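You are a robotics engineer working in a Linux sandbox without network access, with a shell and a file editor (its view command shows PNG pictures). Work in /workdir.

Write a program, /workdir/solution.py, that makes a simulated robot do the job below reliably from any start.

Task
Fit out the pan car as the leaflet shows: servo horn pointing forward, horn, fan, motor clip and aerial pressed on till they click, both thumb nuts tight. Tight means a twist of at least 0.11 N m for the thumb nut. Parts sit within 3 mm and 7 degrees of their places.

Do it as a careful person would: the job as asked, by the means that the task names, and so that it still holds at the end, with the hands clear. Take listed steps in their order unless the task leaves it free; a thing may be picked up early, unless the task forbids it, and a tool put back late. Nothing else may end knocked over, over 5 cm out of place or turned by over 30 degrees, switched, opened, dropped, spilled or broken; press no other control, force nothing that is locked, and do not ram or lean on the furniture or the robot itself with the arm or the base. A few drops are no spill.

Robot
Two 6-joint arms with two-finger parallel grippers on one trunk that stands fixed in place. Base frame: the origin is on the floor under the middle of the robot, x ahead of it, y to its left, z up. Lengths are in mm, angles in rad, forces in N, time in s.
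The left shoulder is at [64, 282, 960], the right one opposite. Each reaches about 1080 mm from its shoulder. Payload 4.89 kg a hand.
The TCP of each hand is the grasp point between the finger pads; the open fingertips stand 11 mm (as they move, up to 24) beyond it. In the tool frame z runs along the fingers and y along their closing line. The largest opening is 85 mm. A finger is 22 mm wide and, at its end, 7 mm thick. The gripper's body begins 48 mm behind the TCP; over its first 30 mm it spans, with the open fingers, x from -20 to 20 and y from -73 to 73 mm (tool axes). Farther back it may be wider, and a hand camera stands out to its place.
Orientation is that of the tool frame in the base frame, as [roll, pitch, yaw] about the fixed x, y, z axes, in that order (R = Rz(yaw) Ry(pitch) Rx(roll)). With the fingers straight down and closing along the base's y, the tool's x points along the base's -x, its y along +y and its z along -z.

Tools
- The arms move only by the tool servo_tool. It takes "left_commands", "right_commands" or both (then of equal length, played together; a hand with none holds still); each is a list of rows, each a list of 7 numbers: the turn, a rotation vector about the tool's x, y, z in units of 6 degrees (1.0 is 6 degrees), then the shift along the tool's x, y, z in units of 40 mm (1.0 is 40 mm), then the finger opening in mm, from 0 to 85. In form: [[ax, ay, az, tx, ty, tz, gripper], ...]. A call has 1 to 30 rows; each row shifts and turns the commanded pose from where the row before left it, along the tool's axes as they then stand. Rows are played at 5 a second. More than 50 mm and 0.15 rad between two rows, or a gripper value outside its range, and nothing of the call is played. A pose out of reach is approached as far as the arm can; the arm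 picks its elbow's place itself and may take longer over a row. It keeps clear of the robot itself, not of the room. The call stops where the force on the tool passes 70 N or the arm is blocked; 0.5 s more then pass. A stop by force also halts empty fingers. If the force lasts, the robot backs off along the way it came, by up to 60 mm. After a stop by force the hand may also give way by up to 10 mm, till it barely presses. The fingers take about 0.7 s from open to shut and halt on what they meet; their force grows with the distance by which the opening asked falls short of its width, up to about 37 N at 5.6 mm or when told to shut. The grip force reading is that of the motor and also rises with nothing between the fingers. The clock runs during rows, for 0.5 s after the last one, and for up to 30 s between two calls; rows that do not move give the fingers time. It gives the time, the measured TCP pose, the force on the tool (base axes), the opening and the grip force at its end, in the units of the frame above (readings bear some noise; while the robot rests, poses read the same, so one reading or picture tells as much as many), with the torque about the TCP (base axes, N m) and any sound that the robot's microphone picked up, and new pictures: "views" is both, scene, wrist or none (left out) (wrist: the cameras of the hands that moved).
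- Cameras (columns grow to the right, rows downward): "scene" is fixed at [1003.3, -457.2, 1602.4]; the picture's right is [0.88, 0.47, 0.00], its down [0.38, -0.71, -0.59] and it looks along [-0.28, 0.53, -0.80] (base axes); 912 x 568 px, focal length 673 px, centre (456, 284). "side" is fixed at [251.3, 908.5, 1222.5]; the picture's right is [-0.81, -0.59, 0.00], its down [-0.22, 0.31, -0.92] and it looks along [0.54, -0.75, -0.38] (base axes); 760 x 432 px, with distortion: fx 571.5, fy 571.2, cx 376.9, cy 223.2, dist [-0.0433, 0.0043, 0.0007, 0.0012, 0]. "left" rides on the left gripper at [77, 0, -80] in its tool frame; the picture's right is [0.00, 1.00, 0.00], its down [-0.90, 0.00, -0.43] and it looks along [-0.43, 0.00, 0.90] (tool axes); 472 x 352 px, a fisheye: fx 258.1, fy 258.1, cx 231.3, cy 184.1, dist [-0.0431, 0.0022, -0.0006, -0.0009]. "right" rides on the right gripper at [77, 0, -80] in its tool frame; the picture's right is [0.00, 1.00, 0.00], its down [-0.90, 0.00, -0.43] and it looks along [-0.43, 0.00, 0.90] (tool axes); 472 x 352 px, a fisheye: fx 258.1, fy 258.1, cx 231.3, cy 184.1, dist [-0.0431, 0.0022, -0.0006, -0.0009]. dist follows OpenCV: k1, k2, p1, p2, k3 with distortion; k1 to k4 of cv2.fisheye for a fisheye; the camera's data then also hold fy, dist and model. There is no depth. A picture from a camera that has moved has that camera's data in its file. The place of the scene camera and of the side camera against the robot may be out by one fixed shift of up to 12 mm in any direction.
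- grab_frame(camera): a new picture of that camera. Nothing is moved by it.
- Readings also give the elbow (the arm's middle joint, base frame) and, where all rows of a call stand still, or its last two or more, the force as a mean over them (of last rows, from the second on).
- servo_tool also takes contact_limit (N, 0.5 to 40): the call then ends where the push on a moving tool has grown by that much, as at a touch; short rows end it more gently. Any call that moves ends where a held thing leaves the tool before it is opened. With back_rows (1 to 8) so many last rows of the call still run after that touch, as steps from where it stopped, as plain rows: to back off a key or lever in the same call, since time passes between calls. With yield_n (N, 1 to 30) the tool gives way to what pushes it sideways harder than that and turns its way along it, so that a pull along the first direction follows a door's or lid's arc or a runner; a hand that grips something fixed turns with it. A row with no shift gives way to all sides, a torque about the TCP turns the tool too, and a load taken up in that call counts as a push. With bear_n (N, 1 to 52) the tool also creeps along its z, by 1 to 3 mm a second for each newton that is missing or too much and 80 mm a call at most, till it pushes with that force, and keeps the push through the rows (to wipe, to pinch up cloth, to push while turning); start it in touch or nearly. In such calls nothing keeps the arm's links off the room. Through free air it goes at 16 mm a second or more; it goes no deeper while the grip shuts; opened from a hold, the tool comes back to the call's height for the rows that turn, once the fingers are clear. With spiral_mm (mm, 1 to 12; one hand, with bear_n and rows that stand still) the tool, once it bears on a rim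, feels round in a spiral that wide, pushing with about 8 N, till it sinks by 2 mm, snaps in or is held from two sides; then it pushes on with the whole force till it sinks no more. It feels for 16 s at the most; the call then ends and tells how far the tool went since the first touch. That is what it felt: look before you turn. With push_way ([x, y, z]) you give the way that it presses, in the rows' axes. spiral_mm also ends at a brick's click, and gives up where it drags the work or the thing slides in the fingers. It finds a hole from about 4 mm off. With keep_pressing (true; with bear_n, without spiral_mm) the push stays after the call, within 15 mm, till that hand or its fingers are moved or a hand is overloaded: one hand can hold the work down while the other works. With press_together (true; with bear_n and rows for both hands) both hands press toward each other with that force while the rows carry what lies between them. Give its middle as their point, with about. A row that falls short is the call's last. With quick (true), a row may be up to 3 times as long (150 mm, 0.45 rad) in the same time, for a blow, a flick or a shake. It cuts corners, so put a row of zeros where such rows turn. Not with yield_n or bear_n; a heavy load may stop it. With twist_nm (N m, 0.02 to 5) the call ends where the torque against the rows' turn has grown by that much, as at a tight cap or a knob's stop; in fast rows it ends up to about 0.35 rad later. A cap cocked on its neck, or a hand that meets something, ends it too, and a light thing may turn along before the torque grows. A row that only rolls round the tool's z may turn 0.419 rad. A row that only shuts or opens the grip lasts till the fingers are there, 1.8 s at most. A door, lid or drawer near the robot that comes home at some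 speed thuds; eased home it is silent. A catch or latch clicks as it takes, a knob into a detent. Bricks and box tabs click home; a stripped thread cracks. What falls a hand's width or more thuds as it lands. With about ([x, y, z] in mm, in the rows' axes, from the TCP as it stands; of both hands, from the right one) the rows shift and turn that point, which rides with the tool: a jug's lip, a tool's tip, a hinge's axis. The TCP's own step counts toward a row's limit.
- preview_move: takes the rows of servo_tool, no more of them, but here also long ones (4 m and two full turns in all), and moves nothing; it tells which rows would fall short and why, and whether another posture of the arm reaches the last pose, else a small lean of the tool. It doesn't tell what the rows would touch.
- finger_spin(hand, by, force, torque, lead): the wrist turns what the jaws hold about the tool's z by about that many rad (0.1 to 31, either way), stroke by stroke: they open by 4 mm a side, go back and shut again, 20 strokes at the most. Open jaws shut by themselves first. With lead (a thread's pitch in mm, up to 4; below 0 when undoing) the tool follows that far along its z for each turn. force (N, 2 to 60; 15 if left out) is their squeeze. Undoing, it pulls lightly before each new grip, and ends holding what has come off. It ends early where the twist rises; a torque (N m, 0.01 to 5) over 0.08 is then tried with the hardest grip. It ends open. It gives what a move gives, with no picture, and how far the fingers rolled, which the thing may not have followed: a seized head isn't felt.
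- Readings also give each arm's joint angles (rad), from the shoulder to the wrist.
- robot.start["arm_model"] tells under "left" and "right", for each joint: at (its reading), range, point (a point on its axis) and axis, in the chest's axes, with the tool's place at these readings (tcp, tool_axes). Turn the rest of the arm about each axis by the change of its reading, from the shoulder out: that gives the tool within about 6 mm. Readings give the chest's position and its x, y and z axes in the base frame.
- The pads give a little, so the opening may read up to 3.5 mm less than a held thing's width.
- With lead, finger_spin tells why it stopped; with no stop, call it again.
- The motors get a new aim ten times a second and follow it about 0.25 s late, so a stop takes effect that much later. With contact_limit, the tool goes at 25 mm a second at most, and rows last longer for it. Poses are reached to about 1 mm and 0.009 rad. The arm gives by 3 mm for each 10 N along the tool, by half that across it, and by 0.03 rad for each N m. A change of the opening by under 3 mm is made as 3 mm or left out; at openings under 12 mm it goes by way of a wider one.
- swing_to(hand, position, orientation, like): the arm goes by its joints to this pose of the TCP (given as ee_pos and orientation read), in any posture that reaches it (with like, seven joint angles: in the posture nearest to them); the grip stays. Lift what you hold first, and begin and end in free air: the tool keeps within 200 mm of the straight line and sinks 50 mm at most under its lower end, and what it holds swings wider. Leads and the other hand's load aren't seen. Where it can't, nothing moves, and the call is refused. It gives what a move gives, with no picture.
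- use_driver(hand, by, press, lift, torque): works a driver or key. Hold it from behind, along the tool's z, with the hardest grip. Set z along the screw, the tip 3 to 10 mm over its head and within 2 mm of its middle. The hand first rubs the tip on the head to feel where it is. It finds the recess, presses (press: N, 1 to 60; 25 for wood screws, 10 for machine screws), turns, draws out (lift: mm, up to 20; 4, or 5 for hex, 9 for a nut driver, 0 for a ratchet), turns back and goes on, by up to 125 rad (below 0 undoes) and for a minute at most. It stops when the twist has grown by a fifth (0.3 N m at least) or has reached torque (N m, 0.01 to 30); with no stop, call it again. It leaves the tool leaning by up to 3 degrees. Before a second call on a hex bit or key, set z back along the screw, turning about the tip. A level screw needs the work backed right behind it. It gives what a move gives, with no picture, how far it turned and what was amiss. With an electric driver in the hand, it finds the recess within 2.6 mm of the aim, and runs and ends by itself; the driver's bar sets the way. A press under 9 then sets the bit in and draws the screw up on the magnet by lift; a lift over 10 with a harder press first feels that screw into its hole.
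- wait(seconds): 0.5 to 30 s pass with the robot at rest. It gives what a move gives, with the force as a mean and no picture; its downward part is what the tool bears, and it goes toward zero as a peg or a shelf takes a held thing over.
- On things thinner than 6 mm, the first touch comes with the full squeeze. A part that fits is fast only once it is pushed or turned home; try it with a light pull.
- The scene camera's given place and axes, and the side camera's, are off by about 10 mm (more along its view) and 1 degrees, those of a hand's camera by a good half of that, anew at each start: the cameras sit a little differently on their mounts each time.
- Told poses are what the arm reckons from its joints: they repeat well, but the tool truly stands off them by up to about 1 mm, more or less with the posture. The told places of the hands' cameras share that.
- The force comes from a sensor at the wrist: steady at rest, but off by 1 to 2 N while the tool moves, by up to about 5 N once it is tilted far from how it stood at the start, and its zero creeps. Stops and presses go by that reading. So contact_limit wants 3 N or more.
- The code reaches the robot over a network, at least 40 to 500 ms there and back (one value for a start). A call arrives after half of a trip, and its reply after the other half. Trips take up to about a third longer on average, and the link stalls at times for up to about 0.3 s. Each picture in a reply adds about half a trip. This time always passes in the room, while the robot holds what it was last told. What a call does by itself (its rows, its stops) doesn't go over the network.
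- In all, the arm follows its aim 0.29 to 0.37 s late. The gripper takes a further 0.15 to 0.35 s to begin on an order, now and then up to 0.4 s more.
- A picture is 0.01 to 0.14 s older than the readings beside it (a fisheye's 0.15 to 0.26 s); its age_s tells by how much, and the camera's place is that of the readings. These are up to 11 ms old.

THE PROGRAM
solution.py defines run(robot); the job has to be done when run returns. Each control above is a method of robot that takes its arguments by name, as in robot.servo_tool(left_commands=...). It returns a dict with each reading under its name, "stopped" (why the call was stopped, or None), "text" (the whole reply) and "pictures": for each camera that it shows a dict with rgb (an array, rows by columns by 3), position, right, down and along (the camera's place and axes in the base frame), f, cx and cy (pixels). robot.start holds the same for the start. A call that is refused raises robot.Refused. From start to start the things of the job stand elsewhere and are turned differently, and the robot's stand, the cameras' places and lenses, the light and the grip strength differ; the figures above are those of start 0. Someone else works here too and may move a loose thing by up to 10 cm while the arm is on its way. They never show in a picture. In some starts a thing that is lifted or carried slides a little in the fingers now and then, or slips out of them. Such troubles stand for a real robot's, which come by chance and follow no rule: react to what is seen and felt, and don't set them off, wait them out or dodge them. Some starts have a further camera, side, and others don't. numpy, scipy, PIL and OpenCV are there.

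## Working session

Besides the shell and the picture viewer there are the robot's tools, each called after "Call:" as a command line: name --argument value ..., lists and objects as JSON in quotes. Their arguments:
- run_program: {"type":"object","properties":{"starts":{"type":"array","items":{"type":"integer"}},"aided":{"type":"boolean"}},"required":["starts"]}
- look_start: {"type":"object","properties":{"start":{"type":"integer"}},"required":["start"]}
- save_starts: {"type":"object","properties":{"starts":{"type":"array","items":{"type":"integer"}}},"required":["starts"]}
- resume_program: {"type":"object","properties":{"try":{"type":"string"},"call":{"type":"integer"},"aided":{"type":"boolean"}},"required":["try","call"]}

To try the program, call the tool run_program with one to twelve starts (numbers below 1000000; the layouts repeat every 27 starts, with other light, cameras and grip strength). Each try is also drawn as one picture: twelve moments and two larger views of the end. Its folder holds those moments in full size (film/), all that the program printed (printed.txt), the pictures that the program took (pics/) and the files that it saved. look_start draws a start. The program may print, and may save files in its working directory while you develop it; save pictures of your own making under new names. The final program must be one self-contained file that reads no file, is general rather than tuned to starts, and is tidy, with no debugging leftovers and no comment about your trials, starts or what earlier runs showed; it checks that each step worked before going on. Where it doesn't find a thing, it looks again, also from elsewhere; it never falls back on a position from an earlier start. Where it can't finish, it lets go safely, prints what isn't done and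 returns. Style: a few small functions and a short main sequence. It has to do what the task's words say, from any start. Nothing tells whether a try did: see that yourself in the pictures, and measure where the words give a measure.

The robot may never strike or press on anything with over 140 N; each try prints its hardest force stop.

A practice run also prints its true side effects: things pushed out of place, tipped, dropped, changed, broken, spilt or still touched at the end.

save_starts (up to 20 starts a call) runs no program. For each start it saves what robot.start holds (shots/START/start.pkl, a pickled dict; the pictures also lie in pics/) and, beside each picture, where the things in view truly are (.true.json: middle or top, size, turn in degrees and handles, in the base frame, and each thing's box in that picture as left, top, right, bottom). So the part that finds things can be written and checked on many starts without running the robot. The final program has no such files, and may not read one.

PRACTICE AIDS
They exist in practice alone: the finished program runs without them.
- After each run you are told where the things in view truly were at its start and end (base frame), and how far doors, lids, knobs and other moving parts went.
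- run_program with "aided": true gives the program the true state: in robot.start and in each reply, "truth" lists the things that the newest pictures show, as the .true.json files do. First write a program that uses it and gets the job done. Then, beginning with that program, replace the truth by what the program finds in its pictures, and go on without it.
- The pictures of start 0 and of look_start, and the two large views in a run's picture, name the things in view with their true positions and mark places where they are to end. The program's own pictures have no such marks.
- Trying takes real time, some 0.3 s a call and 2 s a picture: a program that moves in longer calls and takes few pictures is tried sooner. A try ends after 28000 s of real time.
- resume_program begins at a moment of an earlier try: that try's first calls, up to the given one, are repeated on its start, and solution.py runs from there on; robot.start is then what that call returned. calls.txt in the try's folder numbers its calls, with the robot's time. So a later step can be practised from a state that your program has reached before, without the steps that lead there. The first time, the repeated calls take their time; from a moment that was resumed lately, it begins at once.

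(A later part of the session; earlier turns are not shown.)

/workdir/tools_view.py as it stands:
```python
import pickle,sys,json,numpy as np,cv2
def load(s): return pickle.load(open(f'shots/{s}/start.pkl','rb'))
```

View /workdir/v/a.png

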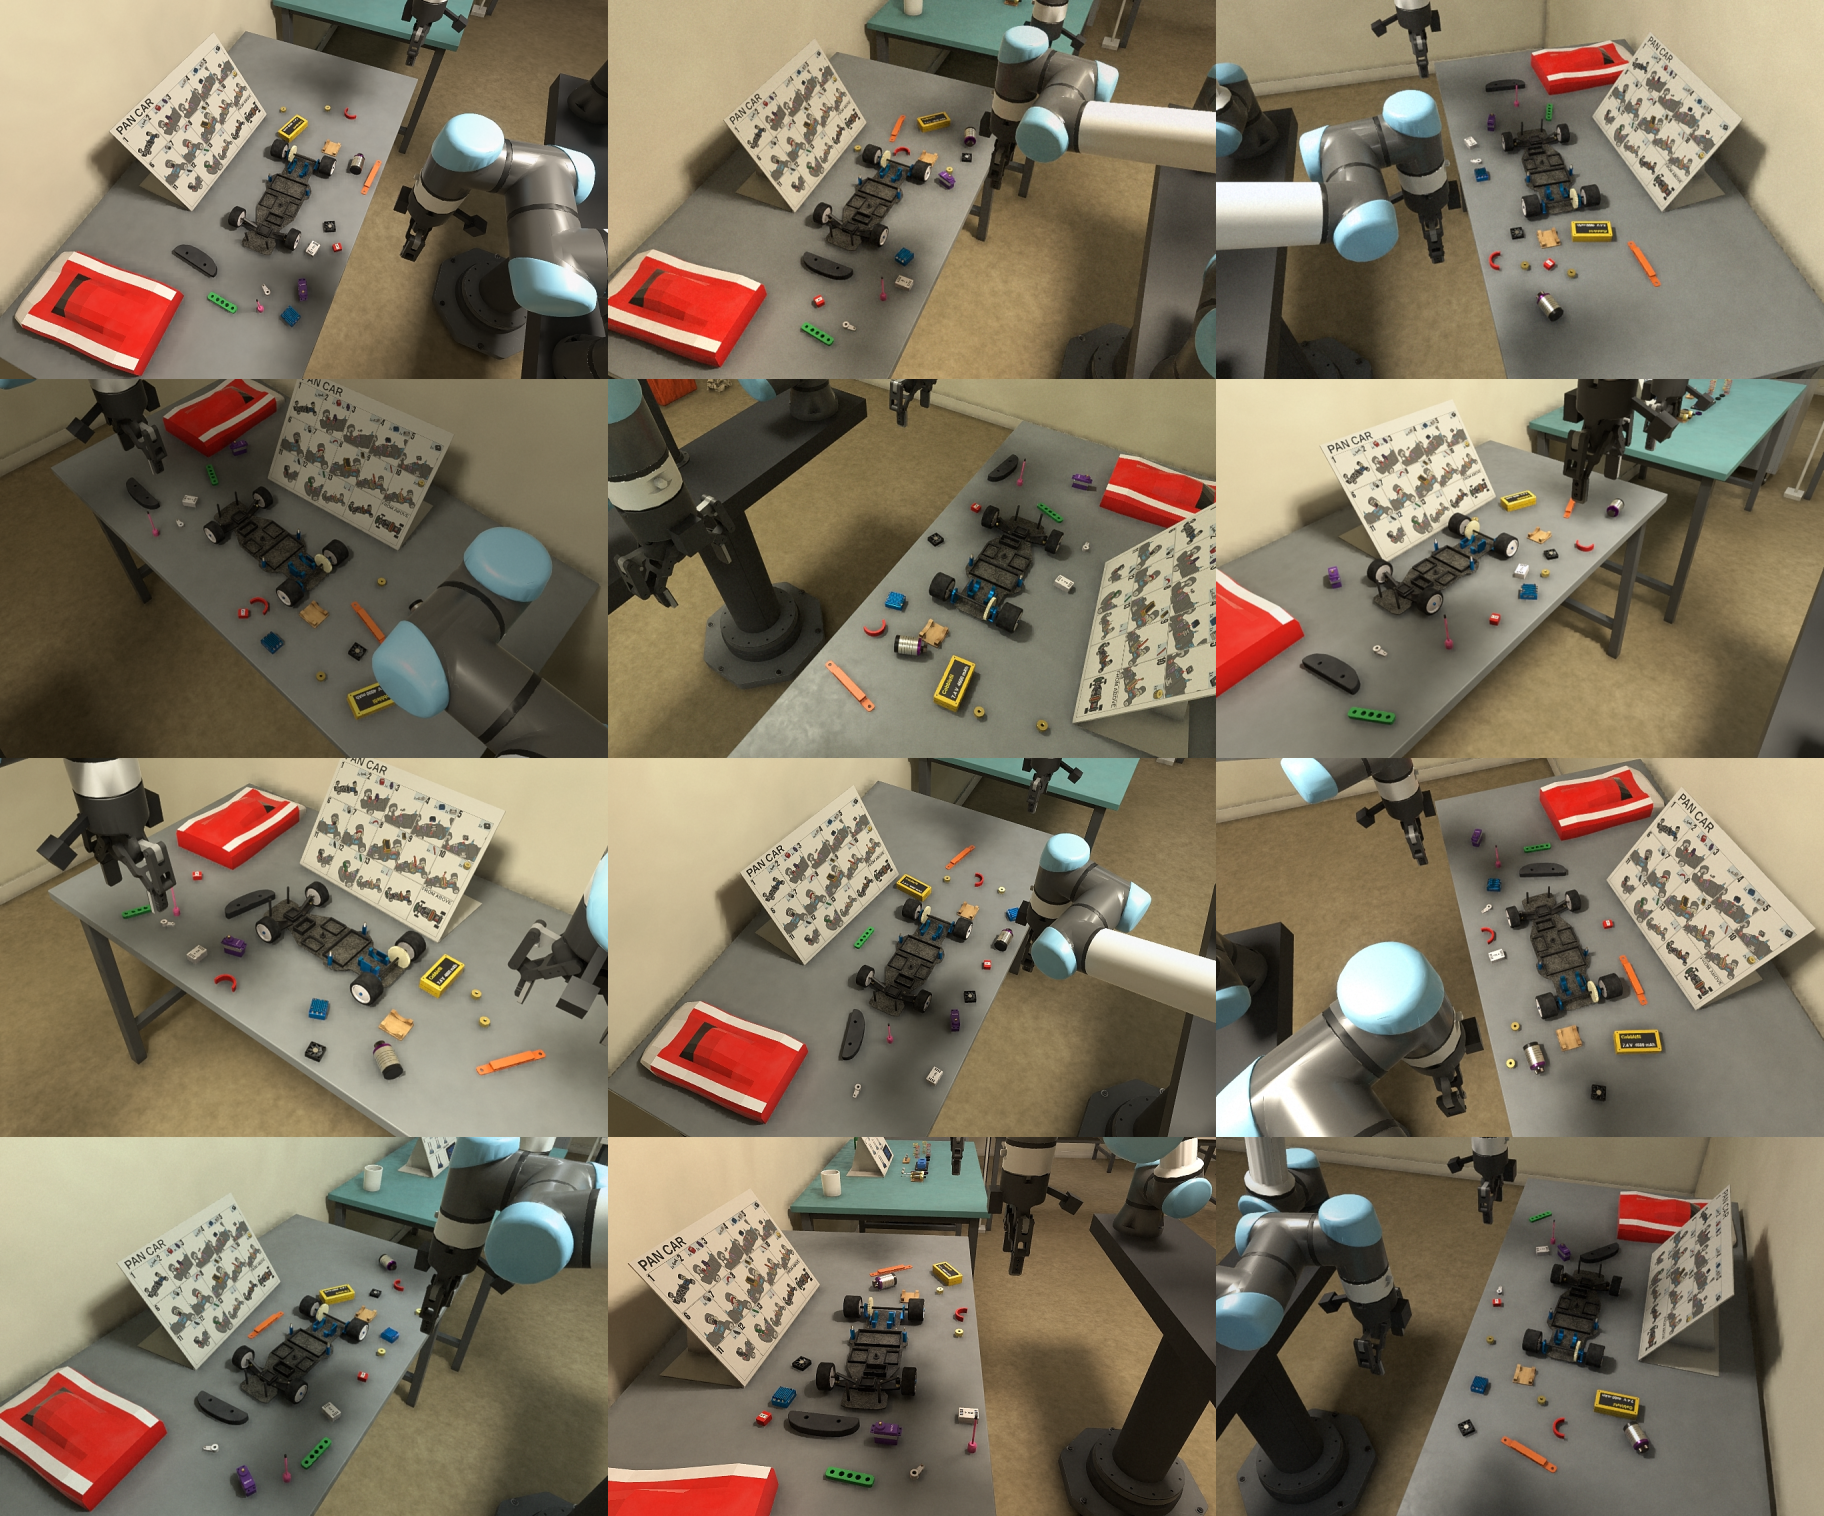

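```bash
cd /workdir; cat > geo.py <<'E'
import numpy as np, cv2
def ray(cam,u,v):
    f=cam['f']; fy=cam.get('fy',f)
    K=np.array([[f,0,cam['cx']],[0,fy,cam['cy']],[0,0,1.]])
    p=np.array([[[u,v]]],float)
    if cam.get('model')=='fisheye': q=cv2.fisheye.undistortPoints(p,K,np.array(cam['dist'],float))[0,0]
    elif 'dist' in cam: q=cv2.undistortPoints(p,K,np.array(cam['dist'],float))[0,0]
    else: q=np.array([(u-cam['cx'])/f,(v-cam['cy'])/f])
    d=q[0]*np.array(cam['right'])+q[1]*np.array(cam['down'])+np.array(cam['along'])
    return np.array(cam['position'],float),d/np.linalg.norm(d)
def tri(rays):
    A=np.zeros((3,3));b=np.zeros(3)
    for o,d in rays:
        M=np.eye(3)-np.outer(d,d);A+=M;b+=M@o
    p=np.linalg.solve(A,b)
    return p,[float(np.linalg.norm(np.cross(p-o,d))) for o,d in rays]
def onz(cam,u,v,z):
    o,d=ray(cam,u,v); return o+d*(z-o[2])/d[2]
E
python3 -c "
from tools_view import *
from geo import *
P=load(0)['pictures']
for a,b in [((882,160),(119,124)),((846,435),(279,95)),((705,246),(197,281))]:
    print(tri([ray(P['scene'],*a),ray(P['side'],*b)]))
print(onz(P['scene'],635,470,740),onz(P['scene'],705,246,740))
print('cradle',onz(P['scene'],464,364,742))
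print('table',onz(P['scene'],570,32,740),onz(P['scene'],185,567,740),onz(P['scene'],911,130,740))
ims=[cv2.resize(load(s)['pictures']['scene']['rgb'][:,:,::-1],(608,379),interpolation=cv2.INTER_AREA) for s in [14,17,19,21,22,23,24,25,26]]
cv2.imwrite('v/a.png',np.vstack([np.hstack(ims[i*3:i*3+3]) for i in range(3)]))
"
```

```text
(array([1189.56528972,  375.1989747 , 1002.2030752 ]), [6.164573984755257, 6.164573984755507])
(array([1212.73021392,  -39.91454645,  993.64570715]), [3.8292899044794564, 3.8292899044794844])
(array([1034.29668726,  369.13276994,  741.93076267]), [1.6526434506583674, 1.6526434506584953])
[1057.06616976  -53.43568386  740.        ] [1033.21605656  369.29743362  740.        ]
cradle [783.60530644 -18.41557944 742.        ]
table [602.54524614 833.20688957 740.        ] [ 614.0824808  -426.46001883  740.        ] [1302.78220337  839.19766012  740.        ]
```

View /workdir/v/a.png

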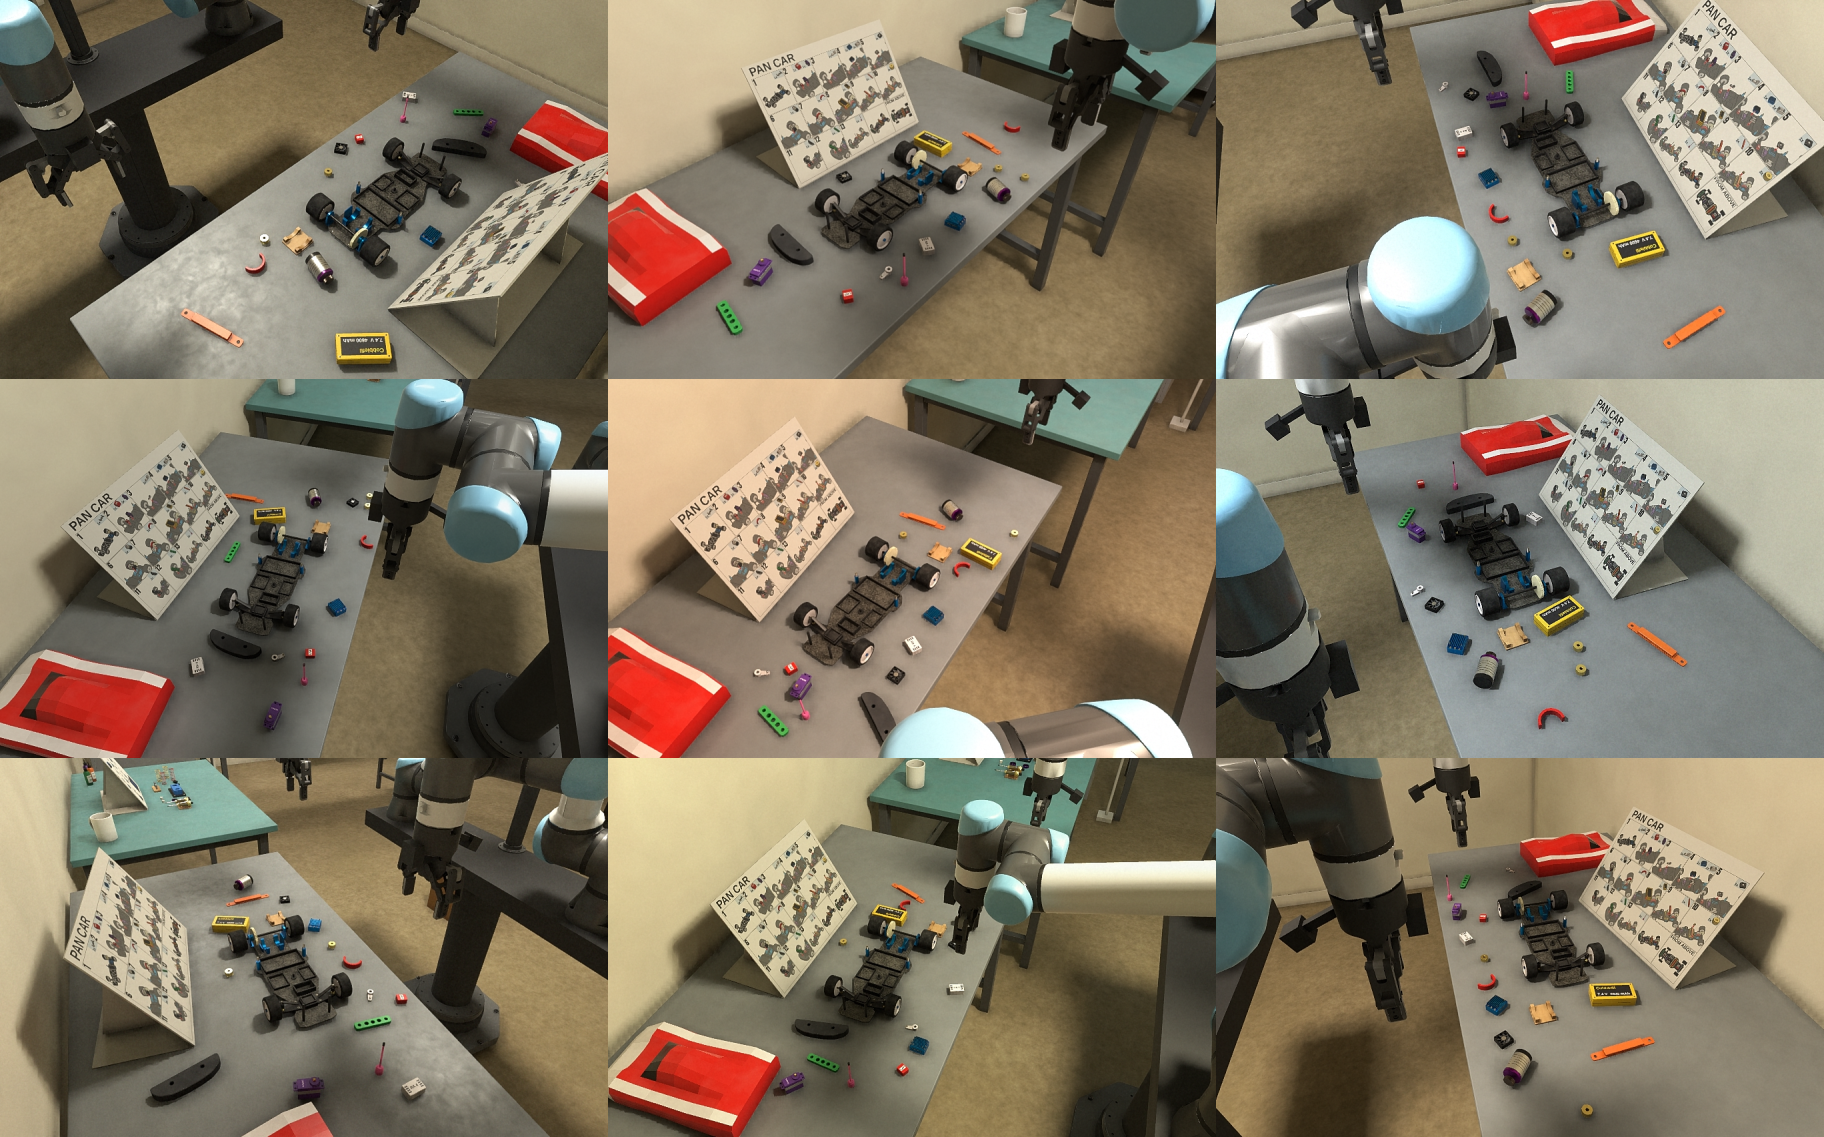

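```bash
cd /workdir; cat > base0.py <<'E'
import numpy as np, cv2, pickle, time
from scipy.spatial.transform import Rotation as Rot
def rpy(o): return Rot.from_euler('xyz',o).as_matrix()
def down(yaw=0,pitch=0):
    return Rot.from_euler('z',yaw,degrees=True).as_matrix()@Rot.from_euler('y',-pitch,degrees=True).as_matrix()@np.diag([-1.,1,-1])
class Arm:
    def __init__(s,robot,side):
        s.r=robot;s.side=side;s.last=robot.start;s.grip=85.;s.sync()
    def sync(s):
        s.p=np.array(s.last[s.side+'_ee_pos'],float);s.R=rpy(s.last[s.side+'_orientation'])
    def rows(s,p,R,grip,step=40.):
        rv=Rot.from_matrix(s.R.T@R).as_rotvec()
        n=int(max(1,np.ceil(np.linalg.norm(p-s.p)/step),np.ceil(np.linalg.norm(rv)/0.14)))
        out=[];Rc=s.R
        for i in range(n):
            out.append([*map(float,rv/n/np.radians(6)),*map(float,Rc.T@(p-s.p)/n/40),float(grip)])
            Rc=Rc@Rot.from_rotvec(rv/n).as_matrix()
        return out
    def go(s,p=None,R=None,grip=None,views='none',hold=0,step=40.,**kw):
        p=s.p if p is None else np.array(p,float);R=s.R if R is None else R
        if grip is not None:s.grip=grip
        rows=s.rows(p,R,s.grip,step)+[[0,0,0,0,0,0,float(s.grip)]]*hold
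        while rows:
            a,rows=rows[:30],rows[30:]
            s.last=s.r.servo_tool(**{s.side+'_commands':a},views='none' if rows else views,**kw)
            if s.last['stopped']:break
        s.sync()
        print(s.side,'t',s.last['t'],'to',np.round(p,1),'err',np.round(s.p-p,1),'rot',np.round(np.degrees(Rot.from_matrix(s.R@R.T).as_rotvec()),2),'F',s.last[s.side+'_force'],'w',s.last[s.side+'_gripper_width'],s.last['stopped'])
        return s.last
E
cat base0.py > solution.py; cat >> solution.py <<'E'
def run(robot):
    L=Arm(robot,'left');Rt=Arm(robot,'right')
    bl=np.array([1034.,369,741]);ex=np.array([23.,-420,0]);ey=np.array([156.,8,258])
    n=np.cross(ex,ey);n/=np.linalg.norm(n)
    R=down(3,34)
    log=[]
    def shot(A,p,R):
        r=A.go(p,R,views='wrist',hold=2);log.append(r)
    for j,v in enumerate([0.78,0.47,0.17]):
        for u in ([0.11,0.3,0.5,0.7,0.89] if j%2==0 else [0.89,0.7,0.5,0.3,0.11]):
            c=bl+u*ex+v*ey+n*135
            shot(L,c-R@np.array([77,0,-80.]),R)
    print(L.last['text'])
    L.go([900,200,930],down())
    for y in [60,130,200,270,340]:
        shot(L,[880,y,830],down())
    pickle.dump(log,open('log.pkl','wb'))
E
```

```text
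(no output)
```

Call:
run_program --starts '[0]' --aided true

```text
start 0: the program ran to its end; ended at 33 s after 21 calls; force stops 0; side effects: none; picture: runs/004_start0/film.png
truly, at the start (base frame, mm): pan car chassis middle [845.0, 216.0, 769.0], turned -90.0 degrees; steering servo middle [689.0, 465.0, 761.0], turned 0.0 degrees; radio receiver middle [666.0, 105.0, 748.0], turned 16.0 degrees; speed controller middle [670.0, 22.0, 752.0], turned 169.0 degrees; lap transponder middle [977.0, 362.0, 747.0], turned -42.0 degrees; short race battery middle [892.0, -10.0, 752.0], turned -89.0 degrees; battery strap middle [865.0, -122.0, 745.0], turned 172.0 degrees; foam bumper middle [950.0, 497.0, 749.0], turned -77.0 degrees; bumper brace middle [824.0, 545.0, 744.0], turned 153.0 degrees; brushless motor middle [742.0, -211.0, 758.0], turned -38.0 degrees; servo horn middle [986.0, 206.0, 745.0], turned -107.0 degrees; cooling fan middle [805.0, -136.0, 745.0], turned -153.0 degrees; motor clip middle [631.0, 219.0, 747.0], turned 76.0 degrees; aerial mast middle [704.0, 525.0, 782.0], turned -120.0 degrees; thumb nut middle [933.0, -103.0, 746.0], turned -33.0 degrees; thumb nut middle [912.0, -200.0, 746.0], turned -70.0 degrees
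truly, at the end (base frame, mm): pan car chassis middle [845.0, 216.0, 769.0], turned -90.0 degrees; steering servo middle [689.0, 465.0, 761.0], turned 0.0 degrees; radio receiver middle [666.0, 105.0, 748.0], turned 16.0 degrees; speed controller middle [670.0, 22.0, 752.0], turned 169.0 degrees; lap transponder middle [977.0, 362.0, 747.0], turned -42.0 degrees; short race battery middle [892.0, -10.0, 752.0], turned -89.0 degrees; battery strap middle [865.0, -122.0, 745.0], turned 172.0 degrees; foam bumper middle [950.0, 497.0, 749.0], turned -77.0 degrees; bumper brace middle [824.0, 545.0, 744.0], turned 153.0 degrees; brushless motor middle [742.0, -211.0, 758.0], turned -38.0 degrees; servo horn middle [986.0, 206.0, 745.0], turned -107.0 degrees; cooling fan middle [805.0, -136.0, 745.0], turned -153.0 degrees; motor clip middle [631.0, 219.0, 747.0], turned 76.0 degrees; aerial mast middle [704.0, 525.0, 782.0], turned -120.0 degrees; thumb nut middle [933.0, -103.0, 746.0], turned -33.0 degrees; thumb nut middle [912.0, -200.0, 746.0], turned -70.0 degrees
-1.2] w 85.1 None
left t 10.9 to [1111.9  162.1  908.9] err [-50.4 119.4  72.7] rot [-0.37  4.31 -0.84] F [0.1, 0.5, -0.9] w 85.1 None
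left t 12.0 to [1107.3  246.1  908.9] err [-42.2  31.9  64.4] rot [-0.2   3.69 -0.34] F [-0.4, 0.2, -0.7] w 85.1 None
left t 13.5 to [1103.   325.9  908.9] err [-23.  -26.6  35.9] rot [ 0.04  1.69 -0.31] F [-0.1, 0.3, -1.1] w 85.1 None
left t 15.5 to [1056.2  323.5  831.5] err [ 0.1 -0.  -0.6] rot [-0.41  0.06  0.2 ] F [-0.1, 0.4, -1.0] w 85.1 None
left t 17.4 to [1060.5  243.7  831.5] err [-0.8  0.5  0.2] rot [ 0.26  0.04 -0.15] F [0.0, 0.5, -1.1] w 85.1 None
left t 19.2 to [1065.1  159.7  831.5] err [-0.  -0.5  0.4] rot [-0.26 -0.11 -0.05] F [-0.3, 0.5, -1.0] w 85.1 None
left t 20.3 to [1069.7   75.7  831.5] err [-5.9 79.5  0.2] rot [-0.26 -0.11 -0.05] F [-0.1, 0.4, -1.5] w 85.1 None
left t 21.4 to [1074.1   -4.1  831.5] err [-11.1 154.2   0.3] rot [-0.25 -0.22 -0.05] F [0.1, 0.9, -1.0] w 85.1 None
t: 21.4
left_ee_pos: [1063.0, 150.1, 831.8]
left_orientation: [-3.136, 0.597, -3.087]
left_force: [0.1, 0.9, -1.0]
left_ft_torque: [-0.05, -0.01, -0.05]
left_gripper_width: 85.1
left_finger_force: 0.1
left_joint angles: [0.161, 1.534, 0.0, 0.035, 2.155, 1.684, 0.178]
left_elbow: [478.1, 345.0, 976.1]
left hand out of reach, approached as far as the arm can: row 1 (row 1: joint 3 at its end (1 is at the shoulder); short by 35.0 mm and 0.0 rad)
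right_ee_pos: [587.2, -303.7, 993.4]
right_orientation: [-3.137, 0.0, 3.135]
right_force: [0.1, -0.2, -0.1]
right_ft_torque: [0.05, 0.02, 0.02]
right_gripper_width: 85.1
right_finger_force: 0.1
right_joint angles: [-0.031, 0.14, 0.0, 1.81, 1.95, 1.576, -0.024]
right_elbow: [119.0, -415.0, 1381.0]
left joints allow a turn about the tool's z of: [3.142, -2.793]
chest position: [0.1, -0.0, 960.2]
chest axes: [[1.0, 0.0, 0.0], [0.0, 1.0, 0.0001], [0.0, -0.0001, 1.0]]
left t 23.6 to [900. 200. 930.] err [0.1 0.7 0.3] rot [ 0.09 -0.11 -0.21] F [-0.2, 0.3, 0.3] w 85.1 None
left t 25.8 to [880.  60. 830.] err [-0.1 -0.4 -0.4] rot [ 0.21  0.11 -0.21] F [-0.3, 0.1, -0.1] w 85.1 None
left t 27.6 to [880. 130. 830.] err [ 0.  -0.2 -0.3] rot [-0.21 -0.23  0.26] F [0.0, -0.1, 0.1] w 85.1 None
left t 29.2 to [880. 200. 830.] err [0.  0.4 0.1] rot [ 0.09  0.11 -0.03] F [0.0, 0.2, 0.2] w 85.1 None
left t 31.0 to [880. 270. 830.] err [0.2 0.3 0.1] rot [-0.21 -0.11  0.03] F [0.4, 0.1, -0.3] w 85.1 None
left t 32.7 to [880. 340. 830.] err [-0.1  0.5 -0.3] rot [ 0.21  0.23 -0.02] F [0.0, 0.1, 0.1] w 85.1 None
```

```bash
cd /workdir; ls runs/004_start0 runs/004_start0/pics | head -70; head -8 runs/004_start0/printed.txt; head -c 600 runs/004_start0/calls.txt; python3 -c "
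import cv2,glob,numpy as np
fs=sorted(glob.glob('runs/004_start0/pics/*left.png'))[1:]
ims=[cv2.imread(f)[::-1,::-1] for f in fs[:16]]
cv2.imwrite('v/a.png',np.vstack([np.hstack(ims[i*4:i*4+4]) for i in range(4)]))
"
```

```text
runs/004_start0:
calls.txt
film
film.png
log.pkl
pics
printed.txt
solution.py

runs/004_start0/pics:
000_left.json
000_left.png
000_right.json
000_right.png
000_scene.json
000_scene.png
000_side.json
000_side.png
001_left.json
001_left.png
002_left.json
002_left.png
003_left.json
003_left.png
005_left.json
005_left.png
006_left.json
006_left.png
007_left.json
007_left.png
008_left.json
008_left.png
009_left.json
009_left.png
011_left.json
011_left.png
012_left.json
012_left.png
013_left.json
013_left.png
014_left.json
014_left.png
016_left.json
016_left.png
017_left.json
017_left.png
018_left.json
018_left.png
021_left.json
021_left.png
022_left.json
022_left.png
023_left.json
023_left.png
025_left.json
025_left.png
026_left.json
026_left.png
left t 3.0 to [1151.3  328.4  988.9] err [-97.4  -5.    7.9] rot [-0.13  6.79 -0.68] F [0.0, 0.0, -0.9] w 85.1 None
left t 4.3 to [1155.7  248.6  988.9] err [-100.5   73.6    7. ] rot [-0.12  6.61 -0.68] F [-0.1, 0.0, -0.9] w 85.1 None
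left t 5.4 to [1160.3  164.6  988.9] err [-104.3  154.5    6.9] rot [-0.21  6.27 -0.74] F [-0.3, 0.2, -1.0] w 85.1 None
left t 6.5 to [1164.9   80.6  988.9] err [-108.   234.7    6.6] rot [ 0.12  5.94 -0.79] F [0.2, 0.0, -0.9] w 85.1 None
left t 7.6 to [1.1693e+03 8.0000e-01 9.8890e+02] err [-111.9  309.9    5.8] rot [-0.03  5.81 -0.88] F [0.0, 0.0, -0.4] w 85.1 None
left t 8.7 to [1120.9   -1.7  908.9] err [-62.  301.4  82.5] rot [-0.16  5.24 -0.74] F [-0.3, -0.1, -0.8] w 85.1 None
left t 9.8 to [1116.5   78.1  908.9] err [-57.3 210.7  78.3] rot [-0.25  4.89 -0.92] F [-0.1, 0.2, -1.2] w 85.1 None
left t 10.9 to [1111.9  162.1  908.9] err [-50.4 119.4  72.7] rot [-0.37  4.31 -0.84] F [0.1, 0.5, -0.9] w 85.1 None
1 3.0 s servo_tool
2 4.3 s servo_tool
3 5.4 s servo_tool
4 6.5 s servo_tool
5 7.6 s servo_tool
6 8.7 s servo_tool
7 9.8 s servo_tool
8 10.9 s servo_tool
9 12.0 s servo_tool
10 13.5 s servo_tool
11 15.5 s servo_tool
12 17.4 s servo_tool
13 19.2 s servo_tool
14 20.3 s servo_tool
15 21.4 s servo_tool
16 23.6 s servo_tool
17 25.8 s servo_tool
18 27.6 s servo_tool
19 29.2 s servo_tool
20 31.0 s servo_tool
21 32.7 s servo_tool
```

View /workdir/v/a.png

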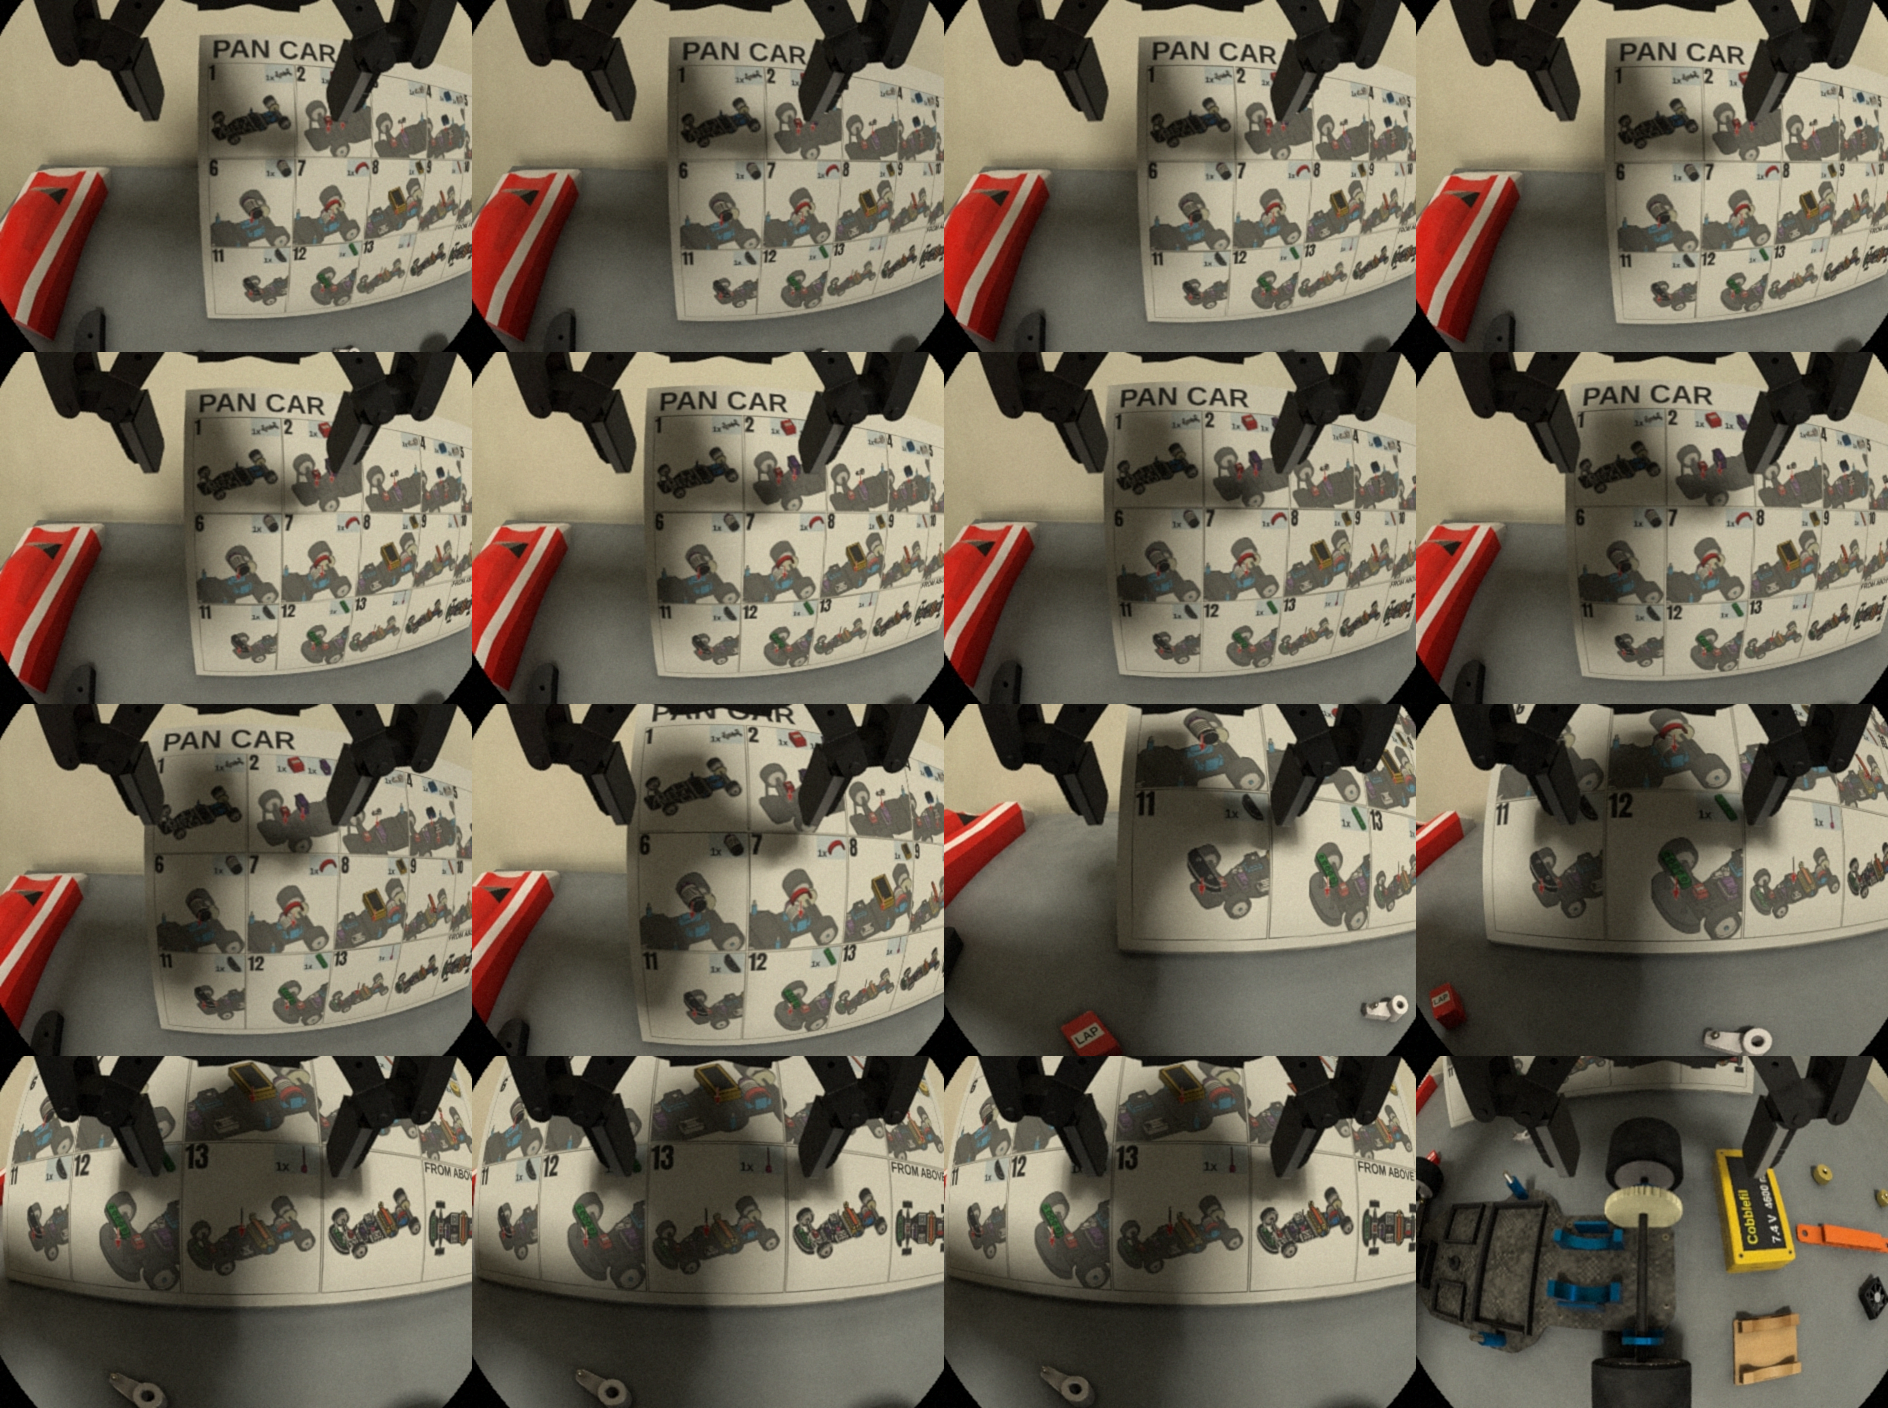

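```bash
cd /workdir; cat >> base0.py <<'E'
def ik(side,p,R):
    "returns (stretch of the two long links, q7, heading)"
    sg=1 if side=='left' else -1
    w=np.array(p)-242*R[:,2]-np.array([60,420*sg,960.])
    d=np.hypot(w[0],w[1]); h=np.arctan2(w[1],w[0])+sg*np.arcsin(134/d)
    n=np.array([-np.sin(h),np.cos(h),0])
    a=np.cross(R[:,2],n);a/=np.linalg.norm(a)
    v=w-100*a+sg*134*n
    return np.linalg.norm(v),np.arctan2(R[:,1]@-a,R[:,0]@-a),h
E
cat >> geo.py <<'E'
def proj(cam,P):
    P=np.atleast_2d(P)-cam['position']
    x,y,z=P@np.array(cam['right']),P@np.array(cam['down']),P@np.array(cam['along'])
    f=cam['f']
    if cam.get('model')=='fisheye':
        r=np.hypot(x,y)+1e-9;t=np.arctan2(r,z);k=cam['dist'];t2=t*t
        s=t*(1+t2*(k[0]+t2*(k[1]+t2*(k[2]+t2*k[3]))))/r
        return np.stack([cam['cx']+f*s*x,cam['cy']+cam['fy']*s*y],-1)
    x=x/z;y=y/z
    if 'dist' in cam:
        k1,k2,p1,p2,k3=cam['dist'];r2=x*x+y*y;s=1+r2*(k1+r2*(k2+r2*k3))
        x,y=x*s+2*p1*x*y+p2*(r2+2*x*x),y*s+p1*(r2+2*y*y)+2*p2*x*y
    return np.stack([cam['cx']+f*x,cam['cy']+cam.get('fy',f)*y],-1)
E
python3 - <<'E'
import json,glob,numpy as np
from base0 import *
from tools_view import *
from geo import *
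print(ik('left',[678.7,302.7,1029.6],down()),np.hypot(575.4-60,311.5))
for s in range(27):
    th={}
    for f in sorted(glob.glob(f'shots/{s}/pics/*.true.json')):
        for t in json.load(open(f))['things']: th[(t['name'],tuple(t['centre']))]=t
    out=[];nr=0
    for t in th.values():
        x,y,z=t['centre']
        dl,dr=np.hypot(x-60,y-420),np.hypot(x-60,y+420)
        if t['name']=='pan car chassis':
            a=np.radians(t['yaw']);M=np.array([[np.cos(a),-np.sin(a)],[np.sin(a),np.cos(a)]])
            car=[round(np.hypot(*(np.array([x,y])+M@q-[60,420]))) for q in ([45,60],[45,-60],[105,0],[-150,0])]
        elif min(dl,dr)>920: out.append(f"{t['name'].split()[-1]}:{min(dl,dr):.0f}")
        elif dl>920: nr+=1
    print(s,car,'right-only',nr,out)
ims=[]
for s,dy in [(21,-100),(14,50),(9,-100),(2,50)]:
    c=load(s)['pictures']['scene'];im=c['rgb'][:,:,::-1].copy()
    bl=np.array([1034.,369+dy,741]);ex=np.array([23.,-420,0]);ey=np.array([156.,8,258])
    cv2.polylines(im,[proj(c,[bl,bl+ex,bl+ex+ey,bl+ey]).astype(np.int32)],True,(0,0,255))
    ims.append(cv2.resize(im,(608,379)))
cv2.imwrite('v/a.png',np.vstack([np.hstack(ims[:2]),np.hstack(ims[2:])]))
E
```

```text
(np.float64(602.1857856176424), np.float64(-0.02706481813914607), np.float64(0.027064818139146074)) 602.2203998537412
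0 [881, 767, 844, 787] right-only 4 ['battery:928', 'horn:950', 'nut:929']
1 [925, 813, 892, 818] right-only 3 ['motor:988', 'horn:949', 'nut:934']
2 [868, 752, 827, 785] right-only 1 ['battery:957', 'nut:1004']
3 [911, 797, 875, 814] right-only 3 ['nut:1014']
4 [893, 781, 859, 790] right-only 3 ['strap:953']
5 [896, 782, 861, 795] right-only 3 ['servo:976', 'nut:963']
6 [870, 758, 837, 764] right-only 3 ['receiver:932', 'nut:1029']
7 [912, 796, 872, 825] right-only 1 ['servo:987', 'battery:926', 'nut:987']
8 [927, 811, 885, 843] right-only 2 ['battery:969', 'nut:942']
9 [914, 805, 885, 800] right-only 4 ['battery:952', 'brace:996']
10 [844, 727, 801, 765] right-only 0 ['transponder:920', 'battery:948', 'strap:951']
11 [873, 755, 826, 803] right-only 1 ['battery:932', 'strap:955']
12 [875, 760, 836, 787] right-only 2 ['controller:942', 'transponder:961', 'fan:948']
13 [896, 777, 848, 829] right-only 2 ['battery:1032', 'motor:1053']
14 [868, 752, 827, 785] right-only 1 ['controller:931', 'battery:1049', 'horn:979']
15 [924, 806, 879, 849] right-only 2 ['strap:1011', 'horn:985']
16 [919, 806, 885, 817] right-only 1 ['strap:929', 'motor:1022']
17 [907, 789, 861, 836] right-only 2 ['battery:969', 'fan:985']
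18 [972, 855, 929, 889] right-only 4 ['battery:1000', 'horn:1014']
19 [954, 845, 926, 835] right-only 0 ['battery:979', 'strap:967', 'brace:957']
20 [881, 767, 844, 787] right-only 3 ['battery:981', 'nut:981']
21 [914, 805, 885, 800] right-only 3 ['battery:941', 'strap:1035', 'brace:1008']
22 [911, 797, 875, 811] right-only 3 []
23 [944, 831, 909, 841] right-only 2 ['receiver:989', 'battery:952', 'strap:1054', 'nut:923']
24 [881, 767, 844, 787] right-only 2 ['battery:937', 'bumper:1063', 'nut:952']
25 [900, 786, 863, 804] right-only 3 ['battery:965', 'nut:990']
26 [770, 888, 820, 885] right-only 2 ['battery:977']
```

View /workdir/v/a.png

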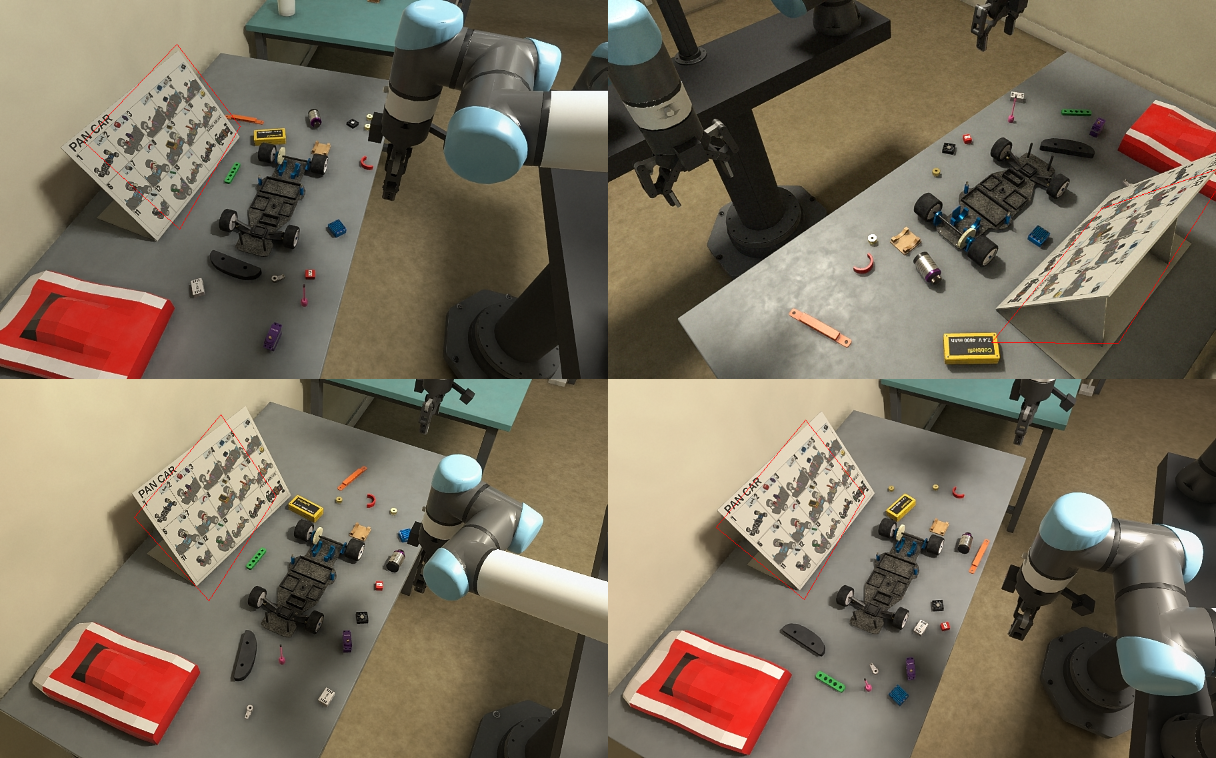

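```bash
cd /workdir; cat base0.py > solution.py; cat >> solution.py <<'E'
CAM=np.array([77,0,-80.]);AX=np.array([-0.4294,0,0.9031])
def run(robot):
    A={'left':Arm(robot,'left'),'right':Arm(robot,'right')}
    bl=np.array([1034.,369,741]);ex=np.array([23.,-420,0]);ey=np.array([156.,8,258])
    n=np.cross(ex,ey);n/=np.linalg.norm(n)
    if n[0]>0:n=-n
    log=[]
    def shot(a,p,R,tag):
        r=a.go(p,R,views='wrist',hold=2);log.append((tag,r))
    def best(c):
        b=None
        for side in A:
          for yaw in range(-40,41,10):
            for pitch in range(20,81,10):
              R=down(yaw,pitch)
              for off in (-25,-12,0,10):
                ax=R@Rot.from_euler('y',-off,degrees=True).apply(AX)
                for d in range(80,260,8):
                    cam=c-ax*d;p=cam-R@CAM
                    tips=[p+R@[sx*11,sy*50,11] for sx in(-1,1) for sy in (-1,1)]
                    if min((t-bl)@n for t in tips)<20 or cam[2]<845 or min(t[2] for t in tips)<815 or ik(side,p,R)[0]>812:continue
                    sc=-(ax@n)/d**2
                    if b is None or sc>b[0]:b=(sc,side,p,R,d,yaw,pitch)
                    break
        return b
    plan=[(u,v,best(bl+u*ex+v*ey)) for u in [0.11,0.3,0.5,0.7,0.89] for v in [0.72,0.44,0.15]]
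    for side in A:
        a=A[side]
        for u,v,b in plan:
            if b[1]==side:
                print(u,v,b[4:]);shot(a,b[2],b[3],('leaf',u,v))
        a.go([800,a.p[1],1000],down())
        a.go([560,400 if side=='left' else -400,1000],down())
    def around(a,c,tag,views,tipz):
        for yaw,pitch,off in views:
            R=down(yaw,pitch);ax=R@Rot.from_euler('y',-off,degrees=True).apply(AX)
            for d in range(80,300,4):
                cam=c-ax*d;p=cam-R@CAM
                if (p+R@[11,0,11])[2]>tipz and (p+R@[-11,0,11])[2]>tipz and cam[2]>max(850,tipz+30):break
            if ik(a.side,p,R)[0]<812: shot(a,p,R,tag)
    a=A['left'];a.go([700,300,900])
    for yaw in (-150,-90,-30,30,90,150):
        ys=[110,170,230,290,350]
        for y in ys[::1 if (yaw//60)%2 else -1]:
            around(a,np.array([845,y,755.]),'car',[(yaw,0,-10)],810)
    for yaw in (90,0,-90):
        for y in (110,170,230,290,350):
            around(a,np.array([845,y,755.]),'car',[(yaw,25,0)],810)
    pickle.dump(log,open('log.pkl','wb'))
E
```

```text
(no output)
```

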